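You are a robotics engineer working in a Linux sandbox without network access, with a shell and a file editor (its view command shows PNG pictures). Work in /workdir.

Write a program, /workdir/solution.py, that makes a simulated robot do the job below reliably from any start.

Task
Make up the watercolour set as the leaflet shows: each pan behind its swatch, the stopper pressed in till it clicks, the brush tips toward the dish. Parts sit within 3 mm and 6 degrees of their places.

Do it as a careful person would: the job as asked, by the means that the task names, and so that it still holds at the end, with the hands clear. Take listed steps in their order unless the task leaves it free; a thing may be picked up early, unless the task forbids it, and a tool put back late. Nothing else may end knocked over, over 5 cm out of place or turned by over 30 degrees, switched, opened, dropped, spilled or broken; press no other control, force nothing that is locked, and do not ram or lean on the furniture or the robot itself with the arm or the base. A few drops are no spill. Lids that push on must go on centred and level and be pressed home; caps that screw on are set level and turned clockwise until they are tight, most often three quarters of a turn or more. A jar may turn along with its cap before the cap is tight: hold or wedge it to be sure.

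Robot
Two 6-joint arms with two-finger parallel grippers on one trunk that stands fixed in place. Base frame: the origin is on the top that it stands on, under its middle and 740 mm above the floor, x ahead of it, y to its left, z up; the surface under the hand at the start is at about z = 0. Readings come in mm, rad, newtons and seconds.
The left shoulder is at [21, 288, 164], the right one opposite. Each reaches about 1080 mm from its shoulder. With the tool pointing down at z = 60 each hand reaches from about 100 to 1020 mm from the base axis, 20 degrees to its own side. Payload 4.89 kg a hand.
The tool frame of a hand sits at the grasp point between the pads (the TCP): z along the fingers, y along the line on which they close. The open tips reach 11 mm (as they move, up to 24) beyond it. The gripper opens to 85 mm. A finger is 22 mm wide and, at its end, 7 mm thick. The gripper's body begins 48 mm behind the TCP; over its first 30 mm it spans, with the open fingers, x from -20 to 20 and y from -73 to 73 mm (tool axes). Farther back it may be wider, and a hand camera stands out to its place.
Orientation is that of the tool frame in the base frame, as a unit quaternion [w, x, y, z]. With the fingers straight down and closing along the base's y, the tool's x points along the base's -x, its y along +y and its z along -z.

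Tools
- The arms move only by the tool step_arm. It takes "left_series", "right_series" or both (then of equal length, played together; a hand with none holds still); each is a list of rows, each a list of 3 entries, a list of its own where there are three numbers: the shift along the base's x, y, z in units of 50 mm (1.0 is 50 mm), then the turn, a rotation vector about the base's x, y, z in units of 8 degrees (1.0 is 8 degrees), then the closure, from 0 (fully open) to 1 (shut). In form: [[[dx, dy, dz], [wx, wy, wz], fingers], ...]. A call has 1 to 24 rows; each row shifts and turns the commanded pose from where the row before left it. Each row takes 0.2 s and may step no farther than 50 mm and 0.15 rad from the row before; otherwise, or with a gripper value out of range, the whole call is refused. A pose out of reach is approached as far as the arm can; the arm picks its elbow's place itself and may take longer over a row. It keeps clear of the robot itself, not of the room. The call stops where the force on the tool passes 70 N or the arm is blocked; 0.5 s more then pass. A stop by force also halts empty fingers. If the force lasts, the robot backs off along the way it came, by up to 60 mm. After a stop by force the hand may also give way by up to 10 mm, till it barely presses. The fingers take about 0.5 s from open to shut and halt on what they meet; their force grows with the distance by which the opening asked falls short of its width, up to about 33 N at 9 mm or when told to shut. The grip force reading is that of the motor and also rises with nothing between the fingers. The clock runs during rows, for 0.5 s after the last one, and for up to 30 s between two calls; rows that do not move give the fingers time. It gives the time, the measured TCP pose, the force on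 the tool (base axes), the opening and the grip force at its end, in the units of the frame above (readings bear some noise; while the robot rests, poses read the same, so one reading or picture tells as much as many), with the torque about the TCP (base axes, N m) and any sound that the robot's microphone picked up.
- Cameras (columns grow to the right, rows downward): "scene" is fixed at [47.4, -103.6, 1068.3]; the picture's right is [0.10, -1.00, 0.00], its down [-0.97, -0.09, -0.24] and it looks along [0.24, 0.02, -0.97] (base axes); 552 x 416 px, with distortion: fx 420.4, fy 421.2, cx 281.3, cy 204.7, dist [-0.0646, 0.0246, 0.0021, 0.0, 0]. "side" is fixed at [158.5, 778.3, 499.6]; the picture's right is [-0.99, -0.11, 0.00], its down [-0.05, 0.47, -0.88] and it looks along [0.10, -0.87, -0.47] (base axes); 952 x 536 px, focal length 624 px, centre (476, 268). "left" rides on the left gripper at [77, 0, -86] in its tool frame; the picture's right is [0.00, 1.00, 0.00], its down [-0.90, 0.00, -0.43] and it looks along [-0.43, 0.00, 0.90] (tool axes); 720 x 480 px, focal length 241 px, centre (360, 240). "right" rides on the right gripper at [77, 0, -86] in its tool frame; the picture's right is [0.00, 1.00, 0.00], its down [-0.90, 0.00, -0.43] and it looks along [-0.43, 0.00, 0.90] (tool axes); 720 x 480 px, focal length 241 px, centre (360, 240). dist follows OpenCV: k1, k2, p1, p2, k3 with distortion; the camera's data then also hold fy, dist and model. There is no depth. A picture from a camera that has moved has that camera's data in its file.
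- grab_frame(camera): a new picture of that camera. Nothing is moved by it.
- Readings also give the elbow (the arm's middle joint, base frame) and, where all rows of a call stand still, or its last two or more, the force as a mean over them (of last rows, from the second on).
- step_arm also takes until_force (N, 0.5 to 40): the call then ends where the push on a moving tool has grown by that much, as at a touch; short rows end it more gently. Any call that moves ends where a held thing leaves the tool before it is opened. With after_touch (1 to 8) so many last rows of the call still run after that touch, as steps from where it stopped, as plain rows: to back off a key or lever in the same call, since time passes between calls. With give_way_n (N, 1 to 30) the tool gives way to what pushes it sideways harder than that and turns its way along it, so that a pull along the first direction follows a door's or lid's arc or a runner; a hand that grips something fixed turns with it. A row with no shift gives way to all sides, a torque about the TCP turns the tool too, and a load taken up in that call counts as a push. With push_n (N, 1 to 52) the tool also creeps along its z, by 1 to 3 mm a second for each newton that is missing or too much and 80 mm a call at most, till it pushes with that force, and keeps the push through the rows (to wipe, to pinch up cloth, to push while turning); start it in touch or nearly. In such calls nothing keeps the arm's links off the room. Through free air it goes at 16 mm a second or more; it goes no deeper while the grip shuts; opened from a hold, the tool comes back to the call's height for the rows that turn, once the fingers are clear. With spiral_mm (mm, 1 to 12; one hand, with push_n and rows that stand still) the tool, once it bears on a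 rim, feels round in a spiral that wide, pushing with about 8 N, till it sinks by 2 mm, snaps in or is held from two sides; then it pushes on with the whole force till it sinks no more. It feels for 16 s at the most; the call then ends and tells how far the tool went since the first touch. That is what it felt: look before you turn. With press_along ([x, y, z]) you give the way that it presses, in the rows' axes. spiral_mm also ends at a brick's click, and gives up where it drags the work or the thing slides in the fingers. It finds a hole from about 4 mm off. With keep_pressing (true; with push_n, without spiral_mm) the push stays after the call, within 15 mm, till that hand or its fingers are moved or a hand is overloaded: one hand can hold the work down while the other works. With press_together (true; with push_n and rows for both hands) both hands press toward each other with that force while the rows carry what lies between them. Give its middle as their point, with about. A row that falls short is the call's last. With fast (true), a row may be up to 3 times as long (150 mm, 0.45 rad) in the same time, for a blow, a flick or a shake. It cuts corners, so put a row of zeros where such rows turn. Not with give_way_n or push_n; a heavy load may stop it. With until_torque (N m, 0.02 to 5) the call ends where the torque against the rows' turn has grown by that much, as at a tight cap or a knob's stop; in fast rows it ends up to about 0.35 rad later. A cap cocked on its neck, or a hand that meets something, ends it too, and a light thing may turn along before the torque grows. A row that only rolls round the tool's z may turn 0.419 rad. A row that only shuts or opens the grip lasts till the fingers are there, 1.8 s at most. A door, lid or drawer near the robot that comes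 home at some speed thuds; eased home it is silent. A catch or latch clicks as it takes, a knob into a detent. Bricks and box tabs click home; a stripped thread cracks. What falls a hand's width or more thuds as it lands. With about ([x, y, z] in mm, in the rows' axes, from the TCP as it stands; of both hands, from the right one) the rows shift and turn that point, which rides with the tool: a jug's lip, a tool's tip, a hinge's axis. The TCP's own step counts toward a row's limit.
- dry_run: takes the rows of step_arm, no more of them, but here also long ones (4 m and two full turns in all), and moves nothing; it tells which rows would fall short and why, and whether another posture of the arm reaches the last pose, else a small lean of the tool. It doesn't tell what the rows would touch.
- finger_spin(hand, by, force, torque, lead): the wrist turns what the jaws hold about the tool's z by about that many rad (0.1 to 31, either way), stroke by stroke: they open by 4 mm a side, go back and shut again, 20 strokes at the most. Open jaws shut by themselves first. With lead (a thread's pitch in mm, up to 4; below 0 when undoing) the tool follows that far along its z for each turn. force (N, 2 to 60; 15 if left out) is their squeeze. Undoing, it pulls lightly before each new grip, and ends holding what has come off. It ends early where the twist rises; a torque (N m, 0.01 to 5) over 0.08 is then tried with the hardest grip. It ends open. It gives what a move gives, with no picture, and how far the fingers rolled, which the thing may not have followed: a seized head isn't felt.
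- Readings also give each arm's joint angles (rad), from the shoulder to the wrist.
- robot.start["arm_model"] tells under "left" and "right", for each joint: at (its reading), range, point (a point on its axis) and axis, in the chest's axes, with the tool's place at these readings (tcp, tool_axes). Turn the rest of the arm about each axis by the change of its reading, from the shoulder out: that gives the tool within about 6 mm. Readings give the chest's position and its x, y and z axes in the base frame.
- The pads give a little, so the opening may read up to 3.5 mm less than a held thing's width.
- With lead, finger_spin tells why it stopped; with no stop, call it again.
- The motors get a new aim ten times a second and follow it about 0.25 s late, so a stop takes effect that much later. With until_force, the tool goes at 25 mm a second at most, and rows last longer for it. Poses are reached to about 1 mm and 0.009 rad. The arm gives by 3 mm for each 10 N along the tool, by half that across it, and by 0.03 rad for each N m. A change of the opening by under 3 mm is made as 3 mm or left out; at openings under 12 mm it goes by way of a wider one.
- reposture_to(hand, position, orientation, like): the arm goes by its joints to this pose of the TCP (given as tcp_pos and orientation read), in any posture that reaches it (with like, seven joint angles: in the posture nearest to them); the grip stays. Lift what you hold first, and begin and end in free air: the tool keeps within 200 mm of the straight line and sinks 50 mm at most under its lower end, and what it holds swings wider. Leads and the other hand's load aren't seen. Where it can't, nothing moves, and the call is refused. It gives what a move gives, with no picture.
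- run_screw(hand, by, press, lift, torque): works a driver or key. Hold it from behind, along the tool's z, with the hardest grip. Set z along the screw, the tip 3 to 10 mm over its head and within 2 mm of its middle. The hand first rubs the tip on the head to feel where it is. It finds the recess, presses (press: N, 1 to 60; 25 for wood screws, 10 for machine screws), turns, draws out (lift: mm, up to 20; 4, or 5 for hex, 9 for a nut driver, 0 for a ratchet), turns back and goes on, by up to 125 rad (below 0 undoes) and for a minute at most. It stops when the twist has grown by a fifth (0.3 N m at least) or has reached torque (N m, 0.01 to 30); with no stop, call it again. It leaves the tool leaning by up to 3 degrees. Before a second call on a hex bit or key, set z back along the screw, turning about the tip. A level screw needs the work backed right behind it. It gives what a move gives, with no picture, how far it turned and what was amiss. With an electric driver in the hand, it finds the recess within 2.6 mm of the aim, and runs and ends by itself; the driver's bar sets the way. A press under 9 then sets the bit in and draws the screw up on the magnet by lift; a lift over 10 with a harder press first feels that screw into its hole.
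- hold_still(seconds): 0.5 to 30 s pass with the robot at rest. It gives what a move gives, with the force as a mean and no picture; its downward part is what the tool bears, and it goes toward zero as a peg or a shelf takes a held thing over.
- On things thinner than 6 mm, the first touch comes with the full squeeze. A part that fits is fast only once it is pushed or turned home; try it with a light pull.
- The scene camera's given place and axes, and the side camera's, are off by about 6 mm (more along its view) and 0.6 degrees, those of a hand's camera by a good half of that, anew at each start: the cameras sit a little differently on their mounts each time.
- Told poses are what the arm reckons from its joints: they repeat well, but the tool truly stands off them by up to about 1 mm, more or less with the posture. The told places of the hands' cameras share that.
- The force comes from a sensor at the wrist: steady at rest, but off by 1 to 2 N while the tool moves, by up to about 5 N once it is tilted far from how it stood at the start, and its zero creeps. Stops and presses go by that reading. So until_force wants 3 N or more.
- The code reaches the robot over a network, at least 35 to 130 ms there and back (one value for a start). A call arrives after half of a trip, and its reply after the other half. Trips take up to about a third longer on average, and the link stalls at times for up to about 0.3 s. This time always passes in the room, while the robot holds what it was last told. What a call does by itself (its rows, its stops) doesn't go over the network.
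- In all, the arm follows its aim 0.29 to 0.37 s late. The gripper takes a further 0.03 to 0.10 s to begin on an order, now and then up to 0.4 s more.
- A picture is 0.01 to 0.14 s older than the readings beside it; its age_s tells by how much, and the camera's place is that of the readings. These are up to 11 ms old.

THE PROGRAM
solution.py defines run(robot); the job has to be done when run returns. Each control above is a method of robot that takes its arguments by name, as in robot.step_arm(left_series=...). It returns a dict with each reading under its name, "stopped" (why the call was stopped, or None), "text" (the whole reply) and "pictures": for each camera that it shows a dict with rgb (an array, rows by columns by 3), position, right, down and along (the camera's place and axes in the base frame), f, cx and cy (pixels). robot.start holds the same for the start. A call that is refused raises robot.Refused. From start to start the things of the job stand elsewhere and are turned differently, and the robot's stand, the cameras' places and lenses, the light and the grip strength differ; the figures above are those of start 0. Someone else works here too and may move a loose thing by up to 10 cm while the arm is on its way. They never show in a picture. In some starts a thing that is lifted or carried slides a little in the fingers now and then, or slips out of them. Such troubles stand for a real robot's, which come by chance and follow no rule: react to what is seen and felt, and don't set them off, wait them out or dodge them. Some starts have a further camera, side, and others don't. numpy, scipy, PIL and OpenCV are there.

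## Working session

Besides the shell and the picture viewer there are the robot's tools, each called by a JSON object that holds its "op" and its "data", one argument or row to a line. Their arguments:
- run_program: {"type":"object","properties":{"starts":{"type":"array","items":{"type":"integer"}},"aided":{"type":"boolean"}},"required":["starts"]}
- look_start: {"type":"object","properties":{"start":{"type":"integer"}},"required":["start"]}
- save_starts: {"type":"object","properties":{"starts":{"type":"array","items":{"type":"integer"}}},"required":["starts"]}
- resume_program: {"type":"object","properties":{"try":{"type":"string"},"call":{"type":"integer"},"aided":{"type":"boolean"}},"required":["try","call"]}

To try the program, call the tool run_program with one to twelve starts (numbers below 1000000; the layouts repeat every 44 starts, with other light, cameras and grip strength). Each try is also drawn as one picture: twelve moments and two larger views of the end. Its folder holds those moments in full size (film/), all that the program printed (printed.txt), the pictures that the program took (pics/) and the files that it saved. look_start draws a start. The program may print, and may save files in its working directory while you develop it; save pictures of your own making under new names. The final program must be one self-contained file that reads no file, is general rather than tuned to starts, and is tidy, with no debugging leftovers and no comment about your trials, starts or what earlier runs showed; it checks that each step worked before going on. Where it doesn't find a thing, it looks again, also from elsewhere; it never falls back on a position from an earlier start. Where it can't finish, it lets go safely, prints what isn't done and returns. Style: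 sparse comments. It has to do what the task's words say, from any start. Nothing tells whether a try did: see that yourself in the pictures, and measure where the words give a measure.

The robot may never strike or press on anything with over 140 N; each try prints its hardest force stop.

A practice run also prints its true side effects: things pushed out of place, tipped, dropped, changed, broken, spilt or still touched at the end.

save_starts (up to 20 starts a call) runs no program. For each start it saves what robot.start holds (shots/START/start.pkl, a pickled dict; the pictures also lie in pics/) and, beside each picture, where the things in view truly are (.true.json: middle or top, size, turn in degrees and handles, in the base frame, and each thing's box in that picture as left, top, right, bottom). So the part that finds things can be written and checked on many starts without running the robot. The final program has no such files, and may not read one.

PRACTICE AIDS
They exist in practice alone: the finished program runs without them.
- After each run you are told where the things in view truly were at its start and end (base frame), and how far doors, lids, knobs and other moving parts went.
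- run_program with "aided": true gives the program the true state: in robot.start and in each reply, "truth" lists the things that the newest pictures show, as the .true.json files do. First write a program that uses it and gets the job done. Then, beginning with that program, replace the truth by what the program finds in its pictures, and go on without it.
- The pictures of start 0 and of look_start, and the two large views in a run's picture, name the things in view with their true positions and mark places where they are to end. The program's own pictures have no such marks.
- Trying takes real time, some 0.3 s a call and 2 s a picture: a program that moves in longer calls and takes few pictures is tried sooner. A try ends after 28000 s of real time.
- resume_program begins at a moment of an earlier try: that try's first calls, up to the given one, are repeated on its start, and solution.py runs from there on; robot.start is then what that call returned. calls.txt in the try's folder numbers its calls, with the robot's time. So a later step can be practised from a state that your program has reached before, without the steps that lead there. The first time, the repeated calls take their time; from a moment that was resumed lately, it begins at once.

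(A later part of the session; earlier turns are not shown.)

```bash
cd /workdir && cat src/f_room.py src/g_arm.py
```

```text
CRUISE = 46.0
# Room to keep where it can be had: toward the two walls, the leaflet, the mast, the other arm, the shoulder, things.
COMFORT = np.array([14, 14, 6, 22, 28, 33, 0])


def block(pose, size, round_=False):
    """An upright obstacle as x, y, yaw, half sizes, corner radius and top."""
    halves = (0, 0, size[0] / 2) if round_ else (size[0] / 2, size[1] / 2, 0)
    return (*pose.p[:2], pose.yaw, *halves, pose.p[2] + size[2])


def block_gaps(spheres, blocks):
    x, y, yaw, hx, hy, radius, top = np.asarray(blocks, float).T
    dx, dy, c, s = spheres[:, :1] - x, spheres[:, 1:2] - y, np.cos(yaw), np.sin(yaw)
    side = np.hypot(np.maximum(np.abs(c * dx + s * dy) - hx, 0), np.maximum(np.abs(c * dy - s * dx) - hy, 0))
    return np.hypot(np.maximum(side - radius, 0), np.maximum(spheres[:, 2:3] - top, 0)) - spheres[:, 3:]


@dataclass(eq=False)
class Part:
    name: str
    kind: Kind
    place: Pose
    colour: np.ndarray = None
    pose: Pose = None
    placed: bool = False

    def block(self):
        return block(self.pose, self.kind.size, not self.kind.period)


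class Room:
    """What is known of the table and the things on it."""

    def __init__(self):
        self.far, self.right = FAR_WALL, RIGHT_WALL
        self.tray = self.leaflet = None
        self.stand = []
        colours = 'yellow orange red pink purple blue teal green beige brown grey black'.split()
        self.parts = [Part(f'{c} pan', PAN, flat(*xy, FLOOR)) for c, xy in zip(colours, WELLS)]
        self.parts += [Part('pot', POT, flat(*POT_RECESS, FLOOR)), Part('dish', DISH, flat(*DISH_RECESS, FLOOR)),
                       Part('stopper', STOPPER, flat(*POT_RECESS, FLOOR + POT.size[2] - PLUG))]
        self.parts += [Part(f'{n} rest', REST, flat(*xy, FLOOR)) for n, xy in zip(('left', 'right'), SLOTS)]
        self.parts += [Part(f'{n} brush', BRUSH, flat(*xy, NOTCH_FLOOR)) for n, xy in zip(('back', 'front'), NOTCHES)]

    def set_tray(self, tray):
        self.tray = flat(*tray.p[:2], 0, tray.yaw)
        for part in self.parts:
            if part.placed:
                part.pose = self.tray @ part.place

    def blocks(self, but=()):
        blocks = [block(flat(0, 0), (4000, 4000, 0))] + self.stand
        if self.tray is not None:
            blocks.append(block(self.tray, TRAY_SIZE))
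        return np.array(blocks + [p.block() for p in self.parts if p.pose is not None and p not in but])

    def on_tray(self, point, margin=0):
        return (np.abs(self.tray.inv()(point)[:2]) < np.array(TRAY_SIZE[:2]) / 2 + margin).all()

    def free_spots(self, part, count):
        """Places on the bare table where a part can wait with room all round it, the best first."""
        spots = corners(range(140, 500, 20), range(-400, 401, 20), (0,))
        spheres = np.c_[spots, np.full(len(spots), max(part.kind.size) / 2)]
        clear = np.minimum(block_gaps(spheres, self.blocks([part])[1:]).min(1), self.leaflet_gaps(spheres) - 50)
        bases = cdist(spots[:, :2], [(21, 288), (21, -288), (0, 0)]) - (290, 290, 170)
        score = np.minimum(clear, 45) + 0.3 * np.minimum(bases.min(1), 0) - 0.02 * norm(spots - self.tray.p)
        chosen = []
        for i in np.argsort(-score):
            if clear[i] > 18 and len(chosen) < count and all(norm(spots[i] - p.p) > 70 for p in chosen):
                chosen.append(Pose(spots[i], self.tray.R))
        return chosen

    def add_stand(self, brush):
        self.stand += [block(brush.at_height(0) @ flat(x, 0), size)
                       for x, size in ((-20, (98, 46, 8)), (-53, (13, 46, 26)), (9, (13, 46, 26)))]

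    def leaflet_gaps(self, spheres):
        """Before the leaflet is found, all the table's far part counts as leaflet."""
        leaflet, width = (flat(385, 0), 2000) if self.leaflet is None else (self.leaflet, LEAFLET_WIDTH)
        x, y, z = leaflet.inv()(spheres[:, :3]).T
        face = np.maximum((z - 6) * math.cos(LEAFLET_SLOPE) - x * math.sin(LEAFLET_SLOPE), -x)
        outside = np.maximum([face, np.abs(y) - width / 2, z - LEAFLET_HEIGHT], 0)
        return np.hypot(np.maximum(outside[0], outside[2]), outside[1]) - spheres[:, 3]


class Space:
    """The free room of one arm, with the other arm standing still."""

    def __init__(self, room, arm, others, opening, but=(), load=None):
        self.room, self.arm, self.others, self.blocks = room, arm, others, room.blocks(but)
        self.hand = hand_spheres(opening) if load is None else np.r_[hand_spheres(opening), load]

    def spare(self, q, pose, things=8.0):
        """The room to spare, beyond a margin, toward each sort of obstacle."""
        links, hand = self.arm.chain.links(q), carry(pose, self.hand)
        moving, tip = np.r_[links[5:], hand], np.r_[links[Chain.WRIST], hand]
        x, y, _, r = moving.T
        return np.array([(y - r).min() - self.room.right - 8, self.room.far - (x + r).max() - 8,
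                         self.room.leaflet_gaps(tip).min() - things - 2, gap(moving, MAST) - 4, gap(moving, self.others) - 12,
                         gap(tip, links[Chain.SHOULDER]) - 12, block_gaps(tip, self.blocks).min() - things])

    def fits(self, pose, things=8.0):
        q = self.arm.chain.inverse(pose)
        return -99.0 if q is None else self.spare(q, pose, things).min()

    def leg(self, a, b, least):
        """Poses from a to b, each a pair of joint angles and pose, by even joint motion at an even height."""
        (qa, pa), (qb, pb) = a, b
        n = max(1, math.ceil(max(norm(pb.p - pa.p) / 22, np.abs(qb - qa).max() / 0.07)))
        straight = norm(pb.p - pa.p) < 130 and norm(rotvec(pb.R @ pa.R.T)) < 0.02
        poses = [None] * n
        for i in sorted(range(n), key=lambda i: (i + 1) % 5):
            t = (i + 1) / n
            q, p = qa + t * (qb - qa), pa.p + t * (pb.p - pa.p)
            poses[i] = Pose(p, pb.R) if straight or t == 1 else self.arm.chain.forward(q)[0].at_height(p[2])
            if (self.spare(q, poses[i]) < least).any():
                return None
        return poses[(n - 1) % 2::2]

    def shaft(self, end, floor, least):
        """The stops straight above an end of a route, from the cruising height up to where the way is barred."""
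        pose, stops = end[1], []
        first = max(pose.p[2], floor)
        for z in [*np.arange(pose.p[2] + 20, first, 20), *(first + np.r_[0, 12, 30, 55, 85:400:45])]:
            q = self.arm.chain.inverse(pose.at_height(z)) if z > pose.p[2] else end[0]
            if q is None or (self.spare(q, pose.at_height(z)) < least).any():
                break
            if z >= first:
                stops.append((q, pose.at_height(z)))
        return stops

    def crossings(self, pairs, floor):
        """The stops of ways between two shafts: first the direct ones, lowest first, then some with a detour."""
        chain, rng = self.arm.chain, np.random.default_rng(0)
        yield from sorted(pairs, key=lambda pair: np.sort([stop[1].p[2] for stop in pair]) @ (1, 2))
        for k in range(120 if pairs else 0):
            a, b = pairs[rng.integers(len(pairs))]
            q = (a[0] + b[0]) / 2
            middle = chain.forward(q)[0].shifted((100 + k) * rng.uniform(-1, 1, 3))
            detour = chain.inverse(middle.at_height(max(floor, middle.p[2])))
            if detour is not None:
                detour[5] = q[5]
                yield a, (detour, chain.forward(detour)[0]), b

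    def routes(self, start, goal, q=None, each=3):
        """Lists of legs that lead from start to goal: up as far as needed, across, and down."""
        chain = self.arm.chain
        ends = [(chain.inverse(start) if q is None else q, start), (chain.inverse(goal), goal)]
        if ends[0][0] is None or self.fits(goal, 0) < -1:
            return
        floor = CRUISE + max((self.hand[:, 3] - self.hand[:, :3] @ pose.R[2]).max() for _, pose in ends)
        for wanted in (COMFORT, 0):
            least, found = np.minimum(np.minimum(self.spare(*ends[0]), self.spare(*ends[1])) - 2, wanted), 0
            pairs = list(itertools.product(*[self.shaft(end, floor, least) for end in ends]))
            for stops in self.crossings(pairs, floor):
                legs = [self.leg(a, b, least) for a, b in zip(stops, stops[1:])]
                if None not in legs:
                    rise = [[stops[0][1]]] if stops[0][1].p[2] > start.p[2] + 0.1 else []
                    yield rise + legs + ([[goal]] if stops[-1][1].p[2] > goal.p[2] + 0.1 else [])
                    found += 1
                    if found == each:
                        break
FULL_OPENING = 85.2


class Trouble(Exception):
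    """A step did not come out as planned."""


class Lost(Trouble):
    """A thing was sought everywhere and not found."""


class Arm:
    """One arm: its readings, the pose that it was last told, and its camera."""

    def __init__(self, robot, hand):
        start = robot.start
        self.robot, self.hand, self.side = robot, hand, 1 if hand == 'left' else -1
        self.chain = Chain(start['arm_model'][hand], start['chest position'], start['chest axes'])
        self.mount, self.gain, self.parked, self.clicked = np.zeros(6), None, None, False
        self.read(start)
        self.aim, self.asked = self.pose, min(self.opening, FULL_OPENING)
        self.parks = [self.chain.point[0] * (1, 1, 0) + (r * math.cos(a), -self.side * r * math.sin(a), z)
                      for a, r, z in ((0.32, 390, 430), (1.66, 385, 620), (-0.8, 400, 430))]
        self.parks = [Pose(p, pointing_down(-self.side * a)) for p, a in zip(self.parks, (0, 1.3, -1.1))]

    def read(self, reply):
        w, x, y, z = reply[self.hand + '_orientation']
        self.pose = Pose(reply[self.hand + '_tcp_pos'], Rotation.from_quat([x, y, z, w]).as_matrix())
        self.q = np.array(reply[self.hand + '_joint angles'])[self.chain.keep]
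        self.force = np.array(reply.get(self.hand + '_mean force', reply[self.hand + '_contact_force']))
        self.opening, self.reply = reply[self.hand + '_opening'], reply
        self.clicked |= any(word in str(reply.get('heard')) for word in ('snap', 'click'))

    def body(self, pose=None):
        q = self.q if pose is None else self.chain.inverse(pose)
        return np.r_[self.chain.links(q), carry(pose or self.pose, hand_spheres(FULL_OPENING))]

    def row(self, shift, turn):
        return [(shift / 50).tolist(), (np.degrees(turn) / 8).tolist(), float(np.clip(1 - self.asked / FULL_OPENING, 0, 1))]

    def rows(self, poses, step, hold):
        rows = []
        for a, b in zip((self.aim, *poses), poses):
            shift, turn = b.p - a.p, rotvec(b.R @ a.R.T)
            n = max(1, math.ceil(max(norm(shift) / step, norm(turn) / 0.148)))
            rows += [self.row(shift / n, turn / n)] * n
        return rows + [self.row(np.zeros(3), np.zeros(3))] * hold

    def can_follow(self, legs):
        """Asks the robot whether the arm would get through these legs without falling short."""
        every = next(k for k in itertools.count(1) if sum(math.ceil(len(leg) / k) for leg in legs) <= 24)
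        poses = [self.aim] + [pose for leg in legs for pose in leg[(len(leg) - 1) % every::every]]
        rows = [self.row(b.p - a.p, rotvec(b.R @ a.R.T)) for a, b in zip(poses, poses[1:])]
        try:
            reply = self.robot.dry_run(**{self.hand + '_series': rows})
        except self.robot.Refused:
            return False
        dbg(*(['dry', reply['text'][:110]] if 'short' in reply['text'] else []))
        return not any('fall short' in key for key in reply)

    def move(self, *poses, opening=None, step=49, hold=0, **options):
        """Runs through the poses and returns why it stopped, if it did."""
        self.asked = self.asked if opening is None else opening
        self.parked = None
        rows = self.rows(poses, step, hold)
        for i in range(0, len(rows), 24):
            reply = self.robot.step_arm(**{self.hand + '_series': rows[i:i + 24]}, **options)
            self.read(reply)
            why = reply['stopped'] or next((key for key in reply if 'out of reach' in key), None)
            if why or 'push_n' in options:
                self.aim = self.pose
                return why
        if poses:
            self.aim = poses[-1].shifted(0.3 * (self.pose.p - poses[-1].p))
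        return None

    def reach(self, *poses, **options):
        """A move that has to arrive."""
        stopped = self.move(*poses, **options)
        if stopped:
            raise Trouble(stopped)

    def settle(self, pose, within, tries=3):
        """Goes to a pose close by and takes out what the joints leave over."""
        self.reach(pose, step=15)
        for _ in range(tries - 1):
            miss = pose.p - self.pose.p
            if norm(miss * (1, 1, 0.4)) < within:
                break
            self.reach(Pose(self.aim.p + 0.6 * miss, pose.R))

    def picture(self, links, leaflet):
        picture = self.robot.grab_frame(camera=self.hand)['pictures'][self.hand]
        view = View(picture, self.hand, self.mount, self.opening, links, self.gain, leaflet)
        self.gain = view.gain
        return view


def camera_pose(at, yaw, lean):
    """The tool pose that puts the hand's camera at a point."""
    R = pointing_down(yaw, lean)
    return Pose(at - R @ CAMERA_AT, R)


def heading(tool):
    return math.atan2(-tool.R[0, 1], tool.R[1, 1])


def backed_off(tool, distance):
    return tool.shifted(-distance * tool.R[:, 2])
```

```bash
cd /workdir && cat src/h_eyes.py
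```

```text
# Camera places for the left hand, as x, y, z, yaw and lean in degrees; the right hand's are mirrored.
SURVEY = [(290, 300, 310, 0, -25), (290, 290, 300, 0, 5), (290, 60, 300, 0, 5), (250, 20, 300, 0, -25),
          (300, -70, 230, 60, -8), (300, 70, 230, -80, -8)]
TABLE = (-40, -620, 680, 560)


def window_round(point, reach):
    return point[0] - reach, point[1] - reach, point[0] + reach, point[1] + reach


def nearest_views(views, point, count=4):
    point = np.asarray(point, float)
    return sorted((v for v in views if v.sees(point[None])[0]), key=lambda v: norm(v.C - point))[:count]


class Body:
    """Both arms in the room: moving about and looking."""

    def __init__(self, robot):
        self.arms = [Arm(robot, hand) for hand in HANDS]
        self.active, self.room = self.arms[0], Room()

    def other(self, arm):
        return self.arms[arm is self.arms[0]]

    def travel(self, arm, goal, opening=None, but=(), load=None, step=49):
        widest = arm.opening if opening is None else max(opening, arm.opening)
        space = Space(self.room, arm, self.other(arm).body(), widest, but, load)
        legs = next(filter(arm.can_follow, space.routes(arm.pose, goal, arm.q)), None)
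        if legs is None:
            raise Trouble(f'there is no free way for the {arm.hand} hand')
        for i, leg in enumerate(legs):
            arm.reach(*leg, step=step, opening=opening if i or len(legs) == 1 else None, hold=i == len(legs) - 1)

    def park(self, arm, park=0):
        if arm.parked != park:
            try:
                self.travel(arm, arm.parks[park])
            except Trouble:
                other = self.other(arm)
                self.travel(other, other.parks[0])
                other.parked = 0
                self.travel(arm, arm.parks[park])
            arm.parked = park

    def use(self, arm, park=0):
        self.park(self.other(arm), park)
        self.active = arm

    def usable_parks(self, arm):
        """The places where the other arm can wait, its present one first, each with the room it takes."""
        other = self.other(arm)
        space = Space(self.room, other, arm.body()[:5], FULL_OPENING)
        order = sorted(range(len(other.parks)), key=lambda k: k != other.parked)
        return [(k, other.body(other.parks[k])) for k in order if space.fits(other.parks[k]) > 0]

    def look(self, arm):
        links = np.r_[arm.chain.links(arm.q)[:Chain.WRIST.start], self.other(arm).body(), MAST]
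        return arm.picture(links, self.room.leaflet)

    def look_round(self):
        views = []
        for arm in (self.active, self.other(self.active)):
            self.use(arm)
            for x, y, z, yaw, lean in SURVEY:
                pose = camera_pose((x, y * arm.side, z), math.radians(yaw * arm.side), math.radians(lean))
                try:
                    self.travel(arm, pose, FULL_OPENING)
                    views.append(self.look(arm))
                except Trouble as trouble:
                    print(f'One view left out: {trouble}')
        return views

    def look_at(self, point, distance, earlier=()):
        """A picture of a point from where it is in plain sight, and not from the side of the earlier views."""
        options = []
        for arm in self.arms:
            park, others = self.usable_parks(arm)[0]
            space = Space(self.room, arm, others, FULL_OPENING)
            for yaw, lean in itertools.product(np.arange(12) * PI / 6, np.radians([-22, -5, 12])):
                sight = rz(yaw) @ [math.sin(CAMERA_TILT + lean), 0, -math.cos(CAMERA_TILT + lean)]
                pose = camera_pose(point - distance * sight, yaw, lean)
                q = arm.chain.inverse(pose)
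                if q is None or (space.spare(q, pose) < COMFORT / 2).any():
                    continue
                line = np.c_[point - np.linspace(25, distance, 12)[:, None] * sight, np.full(12, 15)]
                if min(gap(line, np.r_[others, MAST, arm.chain.links(q)[:Chain.WRIST.start]]),
                       self.room.leaflet_gaps(line).min() + 10) < 0:
                    continue
                alike = max((unit(point - v.C) @ sight for v in earlier), default=0)
                cost = np.abs(q - arm.q).max() + 2 * (arm is not self.active) + 12 * max(alike - 0.8, 0) + lean
                options.append((cost, arm, park, pose))
        for _, arm, park, pose in sorted(options, key=lambda o: o[0])[:6]:
            try:
                self.use(arm, park)
                self.travel(arm, pose, FULL_OPENING)
                return [self.look(arm)]
            except Trouble:
                continue
        return []

    def survey(self):
        """Finds the tray, the cameras' true mounts, the leaflet, the walls and the parts."""
        room, views, tray = self.room, [], None
        for _ in range(2):
            views += self.look_round()
            tray = find_tray(views)
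            if tray is not None:
                break
        else:
            raise Trouble('the tray was not found')
        tray, mounts = calibrate(views, tray, {arm.hand: arm.mount for arm in self.arms})
        for arm in self.arms:
            arm.mount = mounts[arm.hand]
        room.set_tray(tray)
        room.leaflet = find_leaflet(views)
        for view in views:
            view.leaflet = room.leaflet
            view.set_mount(view.mount)
        room.far, room.right = find_bounds(views)
        for part, colour in zip(room.parts, swatch_colours(views, tray)):
            part.colour = colour
        self.take_stock(views, TABLE, first=True)
        for part in room.parts:
            if part.kind is BRUSH and part.pose is not None and part.pose.p[2] > 0:
                room.add_stand(part.pose)

    def sightings(self, kind, views, window, first):
        """Loose things of one kind, each as its quality, pose and colour."""
        room, found = self.room, []
        levels = [0.0, STAND_FLOOR] if kind is BRUSH or not first else [0.0]
        for z in levels:
            for pose in kind.spot(views, window, z, 30 if kind is PAN else 8):
                if room.leaflet is not None and room.leaflet_gaps(np.r_[pose.p[:2], 0, 0][None])[0] < 3:
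                    continue
                if room.on_tray(pose.p) != (z > 0) and (kind is not BRUSH or room.on_tray(pose.p)):
                    continue
                near = nearest_views(views, pose(kind.seen_at * UP))
                colour = mean_colour(near, pose(kind.paint))
                fit = kind.fit(near, pose, colour)
                if fit.support > 0.45 and fit.count > 20:
                    found.append((fit.support, fit.pose, colour))
        distinct = []
        for sighting in sorted(found, key=lambda s: -s[0]):
            if all(norm(sighting[1].p[:2] - s[1].p[:2]) > 14 for s in distinct):
                distinct.append(sighting)
        return distinct

    def take_stock(self, views, window, first=False):
        """Brings the places of the loose parts in a window up to date."""
        def inside(part):
            return part.pose is None or ((part.pose.p[:2] > window[:2]) & (part.pose.p[:2] < window[2:])).all()

        for kind in KINDS:
            alike = [p for p in self.room.parts if p.kind is kind]
            wanted = [p for p in alike if not p.placed and inside(p)]
            if not wanted:
                continue
            taken = [p.pose.p[:2] for p in alike if p not in wanted]
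            found = [s for s in self.sightings(kind, views, window, first)
                     if all(norm(s[1].p[:2] - xy) > 12 for xy in taken)]
            cost = np.full((len(wanted), len(found) + len(wanted)), 1.0)
            for (i, part), (j, (quality, pose, colour)) in itertools.product(enumerate(wanted), enumerate(found)):
                cost[i, j] = 0.5 * (1 - quality) + (3 * colour_gap(colour, part.colour) if kind is PAN else 0)
                if part.pose is not None:
                    cost[i, j] += 0.05 * min(norm(pose.p - part.pose.p) / 50, 1) - 0.1
            for i, j in zip(*linear_sum_assignment(cost)):
                part = wanted[i]
                if j < len(found):
                    part.pose = found[j][1]
                    dbg('stock', part.name, part.pose.p, np.degrees(part.pose.yaw), found[j][0], cost[i, j])
                elif part.pose is not None and len(nearest_views(views, part.pose(kind.size[2] * UP))) > 1:
                    part.pose = None

    def search(self, part, near=None):
        """Looks for a part round the place where it was last, then all over the table."""
        part.pose = None
        if near is not None:
            point, views = np.r_[near[:2], 10], []
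            for distance in (230, 230, 290):
                views += self.look_at(point, distance, views)
                if len(views) > 1:
                    self.take_stock(views, window_round(point, 150))
                    if part.pose is not None:
                        return
        views = self.look_round()
        self.take_stock(views, TABLE)
        for x, y in itertools.product((70, 200, 540), (-420, -250, -100, 100, 250, 400)):
            if part.pose is not None:
                return
            point = np.array([x, y, 10.0])
            more = self.look_at(point, 240)
            views += more
            if more:
                self.take_stock(nearest_views(views, point, 3), window_round(point, 130))
        if part.pose is None:
            raise Lost(f'the {part.name} was not found')
```

```bash
cd /workdir && cat src/i_job.py; cat dev.py ed.py st.py build.py src/xdbg.py 2>/dev/null; ls; ls runs
```

```text
LEANS = [np.radians(group) for group in ([0, -12, 12], [-24, 22], [-36], [-48])]
LOOK_FROM, HOVER = 42.0, 16.0


@dataclass
class Grasp:
    arm: Arm
    park: int
    turn: float
    lean: float
    opening: float
    held: Pose
    goal: Pose = None
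    bias: Pose = None

    @property
    def key(self):
        return self.arm.hand, round(math.degrees(self.turn)), round(math.degrees(self.lean))


class Job(Body):
    """Picks each part up and sets it into its place."""

    def ways_round(self, kind, goal):
        turns = {0: np.arange(12) * PI / 6, PI: (0, PI), 2 * PI: (0,)}[kind.period]
        return [goal @ flat(0, 0, 0, turn) for turn in turns]

    def grips(self, part, leans, banned):
        """The ways to grip a part where it lies, best first."""
        kind, options = part.kind, []
        for arm in self.arms:
            parks, spaces = self.usable_parks(arm), {}
            for turn, lean in itertools.product(kind.turns, leans):
                tool = part.pose @ kind.hold(turn, lean)
                stops = [(arm.chain.inverse(p), p) for p in (tool, backed_off(tool, LOOK_FROM))]
                if any(q is None for q, _ in stops):
                    continue
                for (park, others), slack in itertools.product(parks, (13, 7)):
                    opening = kind.width(turn) + slack
                    if (park, opening) not in spaces:
                        spaces[park, opening] = Space(self.room, arm, others, opening, [part])
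                    spare = np.min([spaces[park, opening].spare(q, p, 1) for q, p in stops], 0)
                    grasp = Grasp(arm, park, turn, lean, opening, kind.hold(turn, lean).inv())
                    if spare.min() > 0 and grasp.key not in banned:
                        cost = (0.4 * (arm is not self.active) + 0.5 * (park != parks[0][0]) + (park > 0)
                                + 0.15 * (13 - slack) - 0.2 * min(spare[-1], 5) + 0.06 * max(COMFORT - spare)
                                + 3 * abs(lean) + 0.3 * abs(stops[0][0][5]) + norm(tool.p - arm.chain.point[0]) / 500
                                + (kind.period and abs(math.sin(turn - kind.turns[0]))))
                        options.append((cost, grasp, others))
                        break
        return [option[1:] for option in sorted(options, key=lambda o: o[0])]

    def deliveries(self, part, grasp, others, goals, start):
        """The poses at the goals to which a grip can bring its part, each with the way there from start."""
        arm, kind, hold = grasp.arm, part.kind, grasp.held.inv()
        but = [p for p in self.room.parts if p is part or type(p.kind) is kind.needs]
        space = Space(self.room, arm, others, kind.width(grasp.turn) + 6, but)
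        loaded = Space(self.room, arm, others, kind.width(grasp.turn), [part], self.load(part, grasp.held))
        roll = arm.chain.inverse(start)
        for goal in goals if roll is not None else ():
            options = []
            for pose in self.ways_round(kind, goal):
                tool = pose @ hold
                q = arm.chain.inverse(tool)
                spare = np.full(1, -1) if q is None else space.spare(q, tool, 0.2)
                if spare.min() > 0:
                    off = norm(tool(CAMERA_AT)[:2] - self.room.tray((-25, 20, 0))[:2])
                    options.append((0.2 * abs(q[5] - roll[5]) + max(off, 60) / 60 + 0.06 * max(COMFORT - spare), pose))
            for _, pose in sorted(options, key=lambda o: o[0])[:2]:
                for legs in itertools.islice(loaded.routes(start, (pose @ hold).shifted(HOVER * UP)), 1):
                    yield pose, legs + [[pose @ hold]]

    def plan(self, part, goals, banned):
        """A grip that also lets the part be carried to one of the goals and be let go there."""
        for leans in LEANS:
            tried = Counter()
            for grasp, others in self.grips(part, leans, banned):
                arm, tool = grasp.arm, part.pose @ grasp.held.inv()
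                tried[arm, grasp.lean] += 1
                if tried[arm, grasp.lean] > 4:
                    continue
                for grasp.goal, carry_legs in self.deliveries(part, grasp, others, goals, self.lifted(tool)):
                    self.use(arm, grasp.park)
                    space = Space(self.room, arm, others, grasp.opening)
                    for legs in itertools.islice(space.routes(arm.pose, backed_off(tool, LOOK_FROM), arm.q), 1):
                        if arm.can_follow(legs + [[tool], [self.lifted(tool)]] + carry_legs):
                            return grasp
        return None

    @staticmethod
    def lifted(tool):
        return backed_off(tool, 24).shifted(3 * UP)

    @staticmethod
    def load(part, held):
        """Spheres round a held part, with room for it to slide down a little."""
        spheres = part.kind.spheres()
        spheres[:, 2] -= 4
        return carry(held, spheres)

    def take(self, part, grasp):
        arm, kind = grasp.arm, part.kind
        hold, width = kind.hold(grasp.turn, grasp.lean), kind.width(grasp.turn)
        self.travel(arm, backed_off(part.pose @ hold, LOOK_FROM), grasp.opening)
        view = self.look(arm)
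        fit = kind.fit([view], part.pose, part.colour, reaches=(6, 3, 2))
        dbg('pre', part.name, fit.support, fit.count, fit.pose.p - part.pose.p)
        if fit.support < 0.55 or (kind is PAN and colour_gap(mean_colour([view], fit.pose(kind.paint)), part.colour) > 0.3):
            raise Trouble(f'the {part.name} is not where it was')
        part.pose = fit.pose if kind.period else Pose(fit.pose.p, part.pose.R)
        tool = (part.pose @ hold).shifted(arm.pose.p - view.tool.p)
        arm.reach(backed_off(tool, 24), step=25)
        if arm.move(tool, step=5, until_force=6):
            raise Trouble(f'the fingers met something at the {part.name}')
        arm.settle(tool, 0.8, 2)
        dbg('at', arm.pose.p - tool.p)
        arm.move(opening=0, hold=3)
        dbg('grip', arm.opening, arm.force)
        if abs(arm.opening - width + 0.7) > 3:
            raise Trouble(f'the fingers missed the {part.name}')
        view = self.look(arm)
        fit = kind.fit([view], part.pose, part.colour)
        if fit.support < 0.5:
            raise Trouble(f'the {part.name} does not sit well in the fingers')
        part.pose = fit.pose
        grasp.held, grasp.bias = view.tool.inv() @ fit.pose, flat(0, 0)
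        grasp.bias = self.in_hand(view, part, grasp).pose.inv() @ fit.pose
        dbg('held', fit.support, grasp.held.p, 'bias', grasp.bias.p, np.degrees(rotvec(grasp.bias.R)))

    def in_hand(self, view, part, grasp):
        """The held part in a picture. It can slide down between the pads, and swing about the line between them."""
        start, axes = view.tool @ grasp.held @ grasp.bias.inv(), rz(heading(view.tool))
        leeway = (0.03, 0.3, 4, 0.003, 0.03, 0.01 if part.kind.period else 1e-4)
        fits = []
        for slide in (0, 4, 8, 12):
            fits.append(part.kind.fit([view], start.shifted(-slide * UP), part.colour, leeway, (5, 3, 2), axes))
            if fits[-1].support > 0.8:
                break
        fit = max(fits, key=lambda f: f.support)
        fit.pose = fit.pose @ grasp.bias
        return fit

    def check_held(self, part, grasp):
        if abs(grasp.arm.opening - part.kind.width(grasp.turn) + 0.7) > 3.5:
            raise Trouble(f'the {part.name} slipped out of the fingers')

    def lift(self, part, grasp):
        tool, part.pose, self.holding = grasp.arm.aim, None, grasp
        grasp.arm.reach(tool.shifted(3 * UP), self.lifted(tool), step=12)
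        self.check_held(part, grasp)

    def carry_over(self, part, grasp):
        hover = (grasp.goal @ grasp.held.inv()).shifted(HOVER * UP)
        self.travel(grasp.arm, hover, None, [part], self.load(part, grasp.held), 36)
        self.check_held(part, grasp)

    def see_tray(self, view, near, but=None):
        """The tray as this very picture shows it."""
        room = self.room
        for part in room.parts:
            if part.placed and part is not but and view.local(part.pose.p)[2] > 40:
                view.hide(part.pose(part.kind.hull()))
        edges = tray_edges()
        edges = edges[norm(room.tray(edges[:, :3]) - near) < 170]
        for reaches in ((4, 2, 2), (10, 6, 3, 2)):
            fit = fit_pose([view], lambda v, p: edges, room.tray, (3, 3, 1, 0.004, 0.004, 0.02), reaches,
                           pivot=room.tray.inv()(near))
            if fit.support > 0.7:
                break
        dbg('  tray', fit.support, fit.count, fit.pose.p - room.tray.p, np.degrees(fit.pose.yaw - room.tray.yaw))
        if fit.support < 0.55:
            raise Trouble('the tray is not where it was')
        room.set_tray(fit.pose)
        return fit.pose

    def put(self, part, grasp, place):
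        """Sets the held part into its place, given in the tray's frame."""
        arm, kind = grasp.arm, part.kind
        for attempt in range(7):
            self.check_held(part, grasp)
            view = self.look(arm)
            fit = self.in_hand(view, part, grasp)
            if fit.support < 0.45:
                raise Trouble(f'the {part.name} has turned in the fingers')
            view.hide(fit.pose(kind.hull()))
            goal = self.see_tray(view, self.room.tray(place.p)) @ place
            goal = goal @ flat(0, 0, 0, 0 if kind.period else (goal.inv() @ fit.pose).yaw)
            rel = goal.inv() @ fit.pose
            dbg('  hand', fit.support, 'slid', (grasp.held.inv() @ view.tool.inv() @ fit.pose).p, np.degrees(rotvec((grasp.held.inv() @ view.tool.inv() @ fit.pose).R)), 'rel', rel.p, np.degrees(rotvec(rel.R)))
            seat = goal @ fit.pose.inv() @ arm.pose
            above = seat.shifted((kind.entry + 2) * UP)
            if attempt:
                arm.reach(arm.aim.at_height(above.p[2]))
            arm.settle(above, 0.35)
            miss = arm.pose.p - above.p
            if attempt in (3, 5):
                arm.move(hold=3, push_n=8, spiral_mm=3)
            else:
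                stopped = arm.move(arm.aim.shifted(-(kind.entry + 4.5) * UP), step=2, until_force=7)
            dbg('  down', attempt, 'miss', miss, 'end', arm.pose.p - seat.p, arm.force, (arm.reply['stopped'] or '')[:18], arm.reply.get('sound'))
            self.check_held(part, grasp)
            if arm.pose.p[2] - seat.p[2] < kind.entry - 3.2:
                return seat
        raise Trouble(f'the {part.name} does not go into its place')

    def let_go(self, part, grasp):
        arm, self.holding = grasp.arm, None
        arm.move(opening=part.kind.width(grasp.turn) + 6, hold=3)
        arm.reach(backed_off(arm.aim, 14), backed_off(arm.aim, LOOK_FROM), step=14, hold=1)

    def set_down(self, part, grasp):
        """Lowers the held part until it stands on what is below it."""
        arm = grasp.arm
        arm.move(arm.aim.shifted(-((arm.pose @ grasp.held).p[2] + 3) * UP), step=4, until_force=7)
        part.pose = (arm.pose @ grasp.held).at_height(0)
        part.pose = flat(*part.pose.p, part.pose.yaw)
        self.let_go(part, grasp)

    def put_aside(self, part, grasp):
        """Frees the hand after a trouble."""
        arm = grasp.arm
        try:
            self.check_held(part, grasp)
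        except Trouble:
            self.holding = None
            return
        arm.move(arm.pose.shifted(12 * UP), step=6)
        spots = self.room.free_spots(part, 6)
        for grasp.goal, _ in self.deliveries(part, grasp, self.other(arm).body(), spots, arm.pose):
            with suppress(Trouble):
                self.carry_over(part, grasp)
                break
        self.set_down(part, grasp)

    def press_home(self, part, arm):
        """Presses on the stopper's top with shut fingers until it clicks."""
        space = Space(self.room, arm, self.other(arm).body(), 0)
        top = part.pose((part.kind.size[2] + tip_reach(0)) * UP)
        tools = [Pose(top, pointing_down(heading(arm.pose) + turn)) for turn in (0, 1, -1, 2, -2, 3)]
        tool = next((t for t in tools if space.fits(t.shifted(3 * UP), 0) > 0), None)
        if tool is None:
            raise Trouble('the stopper cannot be pressed from here')
        self.travel(arm, tool.shifted(16 * UP), 0)
        arm.move(hold=2)
        for force in (24, 38):
            arm.settle(tool.shifted(6 * UP), 0.6, 2)
            arm.move(tool.shifted(-18 * UP), step=1.5, until_force=force)
            dbg('press', arm.pose.p - tool.p, arm.force, arm.clicked)
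            if arm.clicked:
                break
        arm.reach(tool.shifted(8 * UP), tool.shifted(30 * UP), step=12)
        arm.move(opening=50, hold=3)
        if not arm.clicked:
            raise Trouble('the stopper did not click')

    def seated(self, part, view):
        """Whether a part is seen in its place."""
        guess = self.room.tray @ part.place
        fit = part.kind.fit([view], guess, part.colour)
        view.hide(fit.pose(part.kind.hull()))
        off = (self.see_tray(view, guess.p, part) @ part.place).inv() @ fit.pose
        dbg('seated', part.name, fit.support, fit.count, off.p, np.degrees(off.yaw))
        return fit.support > 0.5 and norm(off.p[:2]) < 2.2 and (not part.kind.period or abs(off.yaw) < 0.07)

    def fetch(self, part, banned):
        """Brings a part to its place, or first to a spot where it can be gripped as its place needs."""
        grasp = self.plan(part, [self.room.tray @ part.place], banned)
        direct = grasp is not None
        grasp = grasp or self.plan(part, self.room.free_spots(part, 3), banned)
        if grasp is None:
            banned.clear()
            raise Trouble(f'there is no way to grip the {part.name}')
        dbg('plan', part.name, grasp.key, grasp.park, grasp.opening, grasp.arm.reply['t'], direct)
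        place, grasp.arm.clicked = self.room.tray.inv() @ grasp.goal, False
        banned.add(grasp.key)
        self.take(part, grasp)
        self.lift(part, grasp)
        banned.clear()
        self.carry_over(part, grasp)
        if not direct:
            self.set_down(part, grasp)
            return
        self.put(part, grasp, place)
        part.pose = self.room.tray @ part.place
        self.let_go(part, grasp)
        if not self.seated(part, self.look(grasp.arm)):
            raise Trouble(f'the {part.name} does not sit in its place')
        if part.kind is STOPPER:
            self.press_home(part, grasp.arm)
        part.placed = True

    def attend(self, part):
        """Keeps at one part until it is in its place or the tries are spent."""
        banned, near = set(), None
        for _ in range(7):
            try:
                if part.pose is None:
                    self.search(part, near)
                self.fetch(part, banned)
                if part.placed:
                    return
            except Trouble as trouble:
                print(f'{part.name}: {trouble}')
                if isinstance(trouble, Lost):
                    return
                near = self.active.pose.p if part.pose is None else part.pose.p
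                self.free_hand(part)
                near, part.pose = near if part.pose is None else part.pose.p, None

    def free_hand(self, part):
        arm = self.active
        with suppress(Trouble):
            if self.holding is not None:
                self.put_aside(part, self.holding)
        if arm.asked == 0:
            arm.move(opening=min(FULL_OPENING, arm.opening + 8), hold=3)
        if arm.pose.p[2] < 70:
            arm.move(backed_off(arm.pose, 30), step=15)

    def make_up(self):
        self.holding = None
        self.survey()
        parts = self.room.parts
        for part in parts:
            if all(p.placed for p in parts if type(p.kind) is part.kind.needs):
                self.attend(part)
        for arm in self.arms:
            self.park(arm)
        print('Not done:', [p.name for p in parts if not p.placed])


def run(robot):
    Job(robot).make_up()
import glob,pickle,sys,time
for f in sorted(glob.glob('/workdir/src/*.py')): exec(compile(open(f).read(),f,'exec'))
import geo
from mont import mont
np.set_printoptions(suppress=True,linewidth=200,precision=2)
def L(f): return pickle.load(open(f,'rb'))
def save(f,im): cv2.imwrite(f,np.clip(im,0,255).astype(np.uint8)[...,::-1] if im.ndim==3 else np.clip(im,0,255).astype(np.uint8))
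RUNS={0:'runs/005_start0'}; RUNS.update({s:f'runs/006_start{s}' for s in (1,5,9,11,14,15,19,20,25,30)})
def survey_views(s):
    d=geo.load(s); ch={h:Chain(d['arm_model'][h],d['chest position'],d['chest axes']) for h in HANDS}; V=[]; gain={}
    q={h:ch[h].inverse(Pose([380,400 if h=='left' else -380,330],pointing_down())) for h in HANDS}; park=dict(q)
    for k in range(12):
        h=HANDS[k//6]; p=L(f'{RUNS[s]}/s{k}.pkl'); v=View(p,h,np.zeros(6),85,MAST,gain.get(h)); gain[h]=v.gain
        qq=dict(park); qq[h]=q[h]=ch[h].inverse(v.tool); v.links=np.r_[ch['left'].links(qq['left']),ch['right'].links(qq['right']),MAST]; V.append(v)
    return V
def cal_views(s):
    V=survey_views(s); p,yaw,m=L('cal.pkl')[s]
    for v in V: v.set_mount(m[v.hand])
    return V,flat(p[0],p[1],0,yaw),m
def img_of(T): return np.clip(T.rgb*120,0,255).astype(np.uint8)[::-1].copy()
def dbg(*a): print(*[round(float(x),2) if isinstance(x,(float,np.floating)) else x for x in a])
def RV(run,k):
    p,h,m,o,l,g,lf=L(glob.glob(f'runs/{run}/v{k:03d}.pkl')[0]); p['rgb']=cv2.imdecode(p['rgb'],1)
    return View(p,h,m,o,l.astype(float),g,None if lf is None else Pose(*lf))
def vis(v): return (255*np.clip(v.img/2.1,0,1)**0.8).astype(np.uint8)
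def RS(run,k):
    d=L(glob.glob(f'runs/{run}/s{k:03d}.pkl')[0]); P=lambda t:None if t is None else Pose(*t)
    class R: start=d['start']
    J=Job(R); r=J.room; r.tray,r.leaflet,r.far,r.right,r.stand=P(d['tray']),P(d['leaflet']),d['far'],d['right'],d['stand']
    for p,(a,b,c) in zip(r.parts,d['parts']): p.pose,p.placed,p.colour=P(a),b,c
    for a,(q,pose,o,pk,m,g) in zip(J.arms,d['arms']): a.q,a.pose,a.aim,a.opening,a.parked,a.mount,a.gain=q,P(pose),P(pose),o,pk,m,g
    J.active=J.arms[d['active']]
    return J
def crop(v,P,r_mm,N=400,pts=None):
    c=v.project(np.array(P,float)); r=r_mm*v.f[0]/v.local(np.array(P,float))[2]
    x0,y0=c[0]-r,c[1]-r; S=N/(2*r)
    M=np.array([[S,0,-S*x0],[0,S,-S*y0]])
    im=cv2.warpAffine(vis(v),M,(N,N),flags=cv2.INTER_CUBIC)
    if pts is not None:
        for p in v.project(pts): cv2.circle(im,tuple((M@np.r_[p,1]).round().astype(int)),1,(255,0,0),-1)
    return im
def sub(f,a,b):
    f='/workdir/src/'+f if '/' not in f else f
    s=open(f).read(); assert s.count(a)==1,(f,a,s.count(a)); open(f,'w').write(s.replace(a,b))
def between(f,a,b,new):
    f='/workdir/src/'+f if '/' not in f else f
    s=open(f).read(); assert s.count(a)==1,(f,a,s.count(a)); i=s.index(a); j=len(s) if b is None else s.index(b,i)
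    open(f,'w').write(s[:i]+new+s[j:])
import re,sys,glob,numpy as np
np.set_printoptions(suppress=True,linewidth=200,precision=2)
A=lambda s:np.array(s.split(),float)
for d in sorted(sum([glob.glob(f'runs/{r}_start*') for r in sys.argv[1:]],[]),key=lambda d:(d[:8],int(d.split('start')[1]))):
    out=[]; name=''; nd=n1=0
    for l in open(d+'/printed.txt'):
        v=re.findall(r'\[(v\d+)\]',l); 
        if v: lastv=v[-1]
        l=re.sub(r'\[[vs]\d+\] ','',l).strip()
        if m:=re.match(r'plan (.*?) \((.*?)\) (\d)',l): name=m[1]; key=m[2].replace("'","").replace(' ','')+'p'+m[3]
        elif m:=re.match(r'pre .*? ([\d.]+) \d+ \[(.*?)\]',l):
            if np.abs(A(m[2])).max()>2.2 or float(m[1])<0.7: out.append(f'{lastv} {name} pre {m[1]} {A(m[2])[:2].round(1)}')
        elif m:=re.match(r'held ([\d.]+)',l):
            if float(m[1])<0.6: out.append(f'{lastv} {name} held {m[1]}')
        elif m:=re.match(r'hand ([\d.]+) slid \[(.*?)\] \[(.*?)\]',l):
            if np.abs(A(m[2])).max()>1.2 or np.abs(A(m[3])).max()>3.5 or float(m[1])<0.58: out.append(f'{lastv} {name} hand {m[1]} slid {A(m[2]).round(1)} {A(m[3]).round()}')
        elif m:=re.match(r'tray ([\d.]+) \d+ \[(.*?)\]',l):
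            if np.abs(A(m[2])).max()>2.2 or float(m[1])<0.8: out.append(f'{lastv} {name} tray {m[1]} {A(m[2]).round(1)}')
        elif m:=re.match(r'down (\d)',l):
            nd+=m[1]=='0'; n1+=m[1]=='1'
            if int(m[1])>=3: out.append(f'{lastv} {name} down {m[1]}')
        elif m:=re.match(r'seated .*? ([\d.]+) \d+ \[(.*?)\] (.*)',l):
            if np.abs(A(m[2])).max()>1.5 or float(m[1])<0.6: out.append(f'{lastv} {name} seated {m[1]} {A(m[2]).round(1)} {m[3]}')
        elif l.startswith('STOP'):
            if 'as much as was asked' not in l: out.append(f'{lastv} {l[:150]}')
        elif l.startswith('SOUND'):
            if 'snap' not in l or name!='stopper': out.append(f'{lastv} {name} {l}')
        elif l and not re.match(r'stock|at |grip |end$|press|dry|final|zres',l): out.append(f'{lastv} ({key if name else ""}) {l[:130]}')
    print('==',d[5:],f'retries {n1}/{nd}'); 
    for o in out[:int(__import__("os").environ.get("N",25))]: print('   ',o)
import glob,sys,re
src=''.join(open(f).read().rstrip('\n')+'\n\n\n' for f in sorted(glob.glob('/workdir/src/*.py')))
if len(sys.argv)==1: src=re.sub(r'^ *dbg\(.*\n','',src,flags=re.M)
for f in sys.argv[1:]: src+=open(f).read().rstrip('\n')+'\n\n\n'
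open('/workdir/solution.py','w').write(src.rstrip('\n')+'\n')
ba0.pkl
build.py
cal.pkl
dev.py
dryS.pkl
ed.py
exp1.py
exp2.py
exp3.py
exp3b.py
explib.py
geo.py
mont.py
off.py
old_view.py
pics
runs
shots
show.py
solution.py
src
st.py
start0
t1.py
t2.py
t3.py
t4.py
t5.py
t6.py
t7.py
t8.py
t9.py
t_ba.py
t_col.py
t_dim.py
t_leaf.py
t_mask.py
t_mast.py
tr.sh
u1.py
u10.py
u2.py
u3.py
u4.py
u5.py
u6.py
u7.py
u8.py
u9.py
v
x1.py
x2.py
x3.py
x4.py
x5.py
xdbg.py
003_start0
004_start0
005_start0
006_start1
006_start11
006_start14
006_start15
006_start19
006_start20
006_start25
006_start30
006_start5
006_start9
007_start0
007_start1
008_start0
008_start1
009_start0
010_start0
011_start0
011_start1
011_start14
011_start15
011_start5
011_start9
012_start0
012_start5
013_start0
014_start1
014_start14
014_start2
014_start3
014_start4
014_start6
014_start7
014_start8
```

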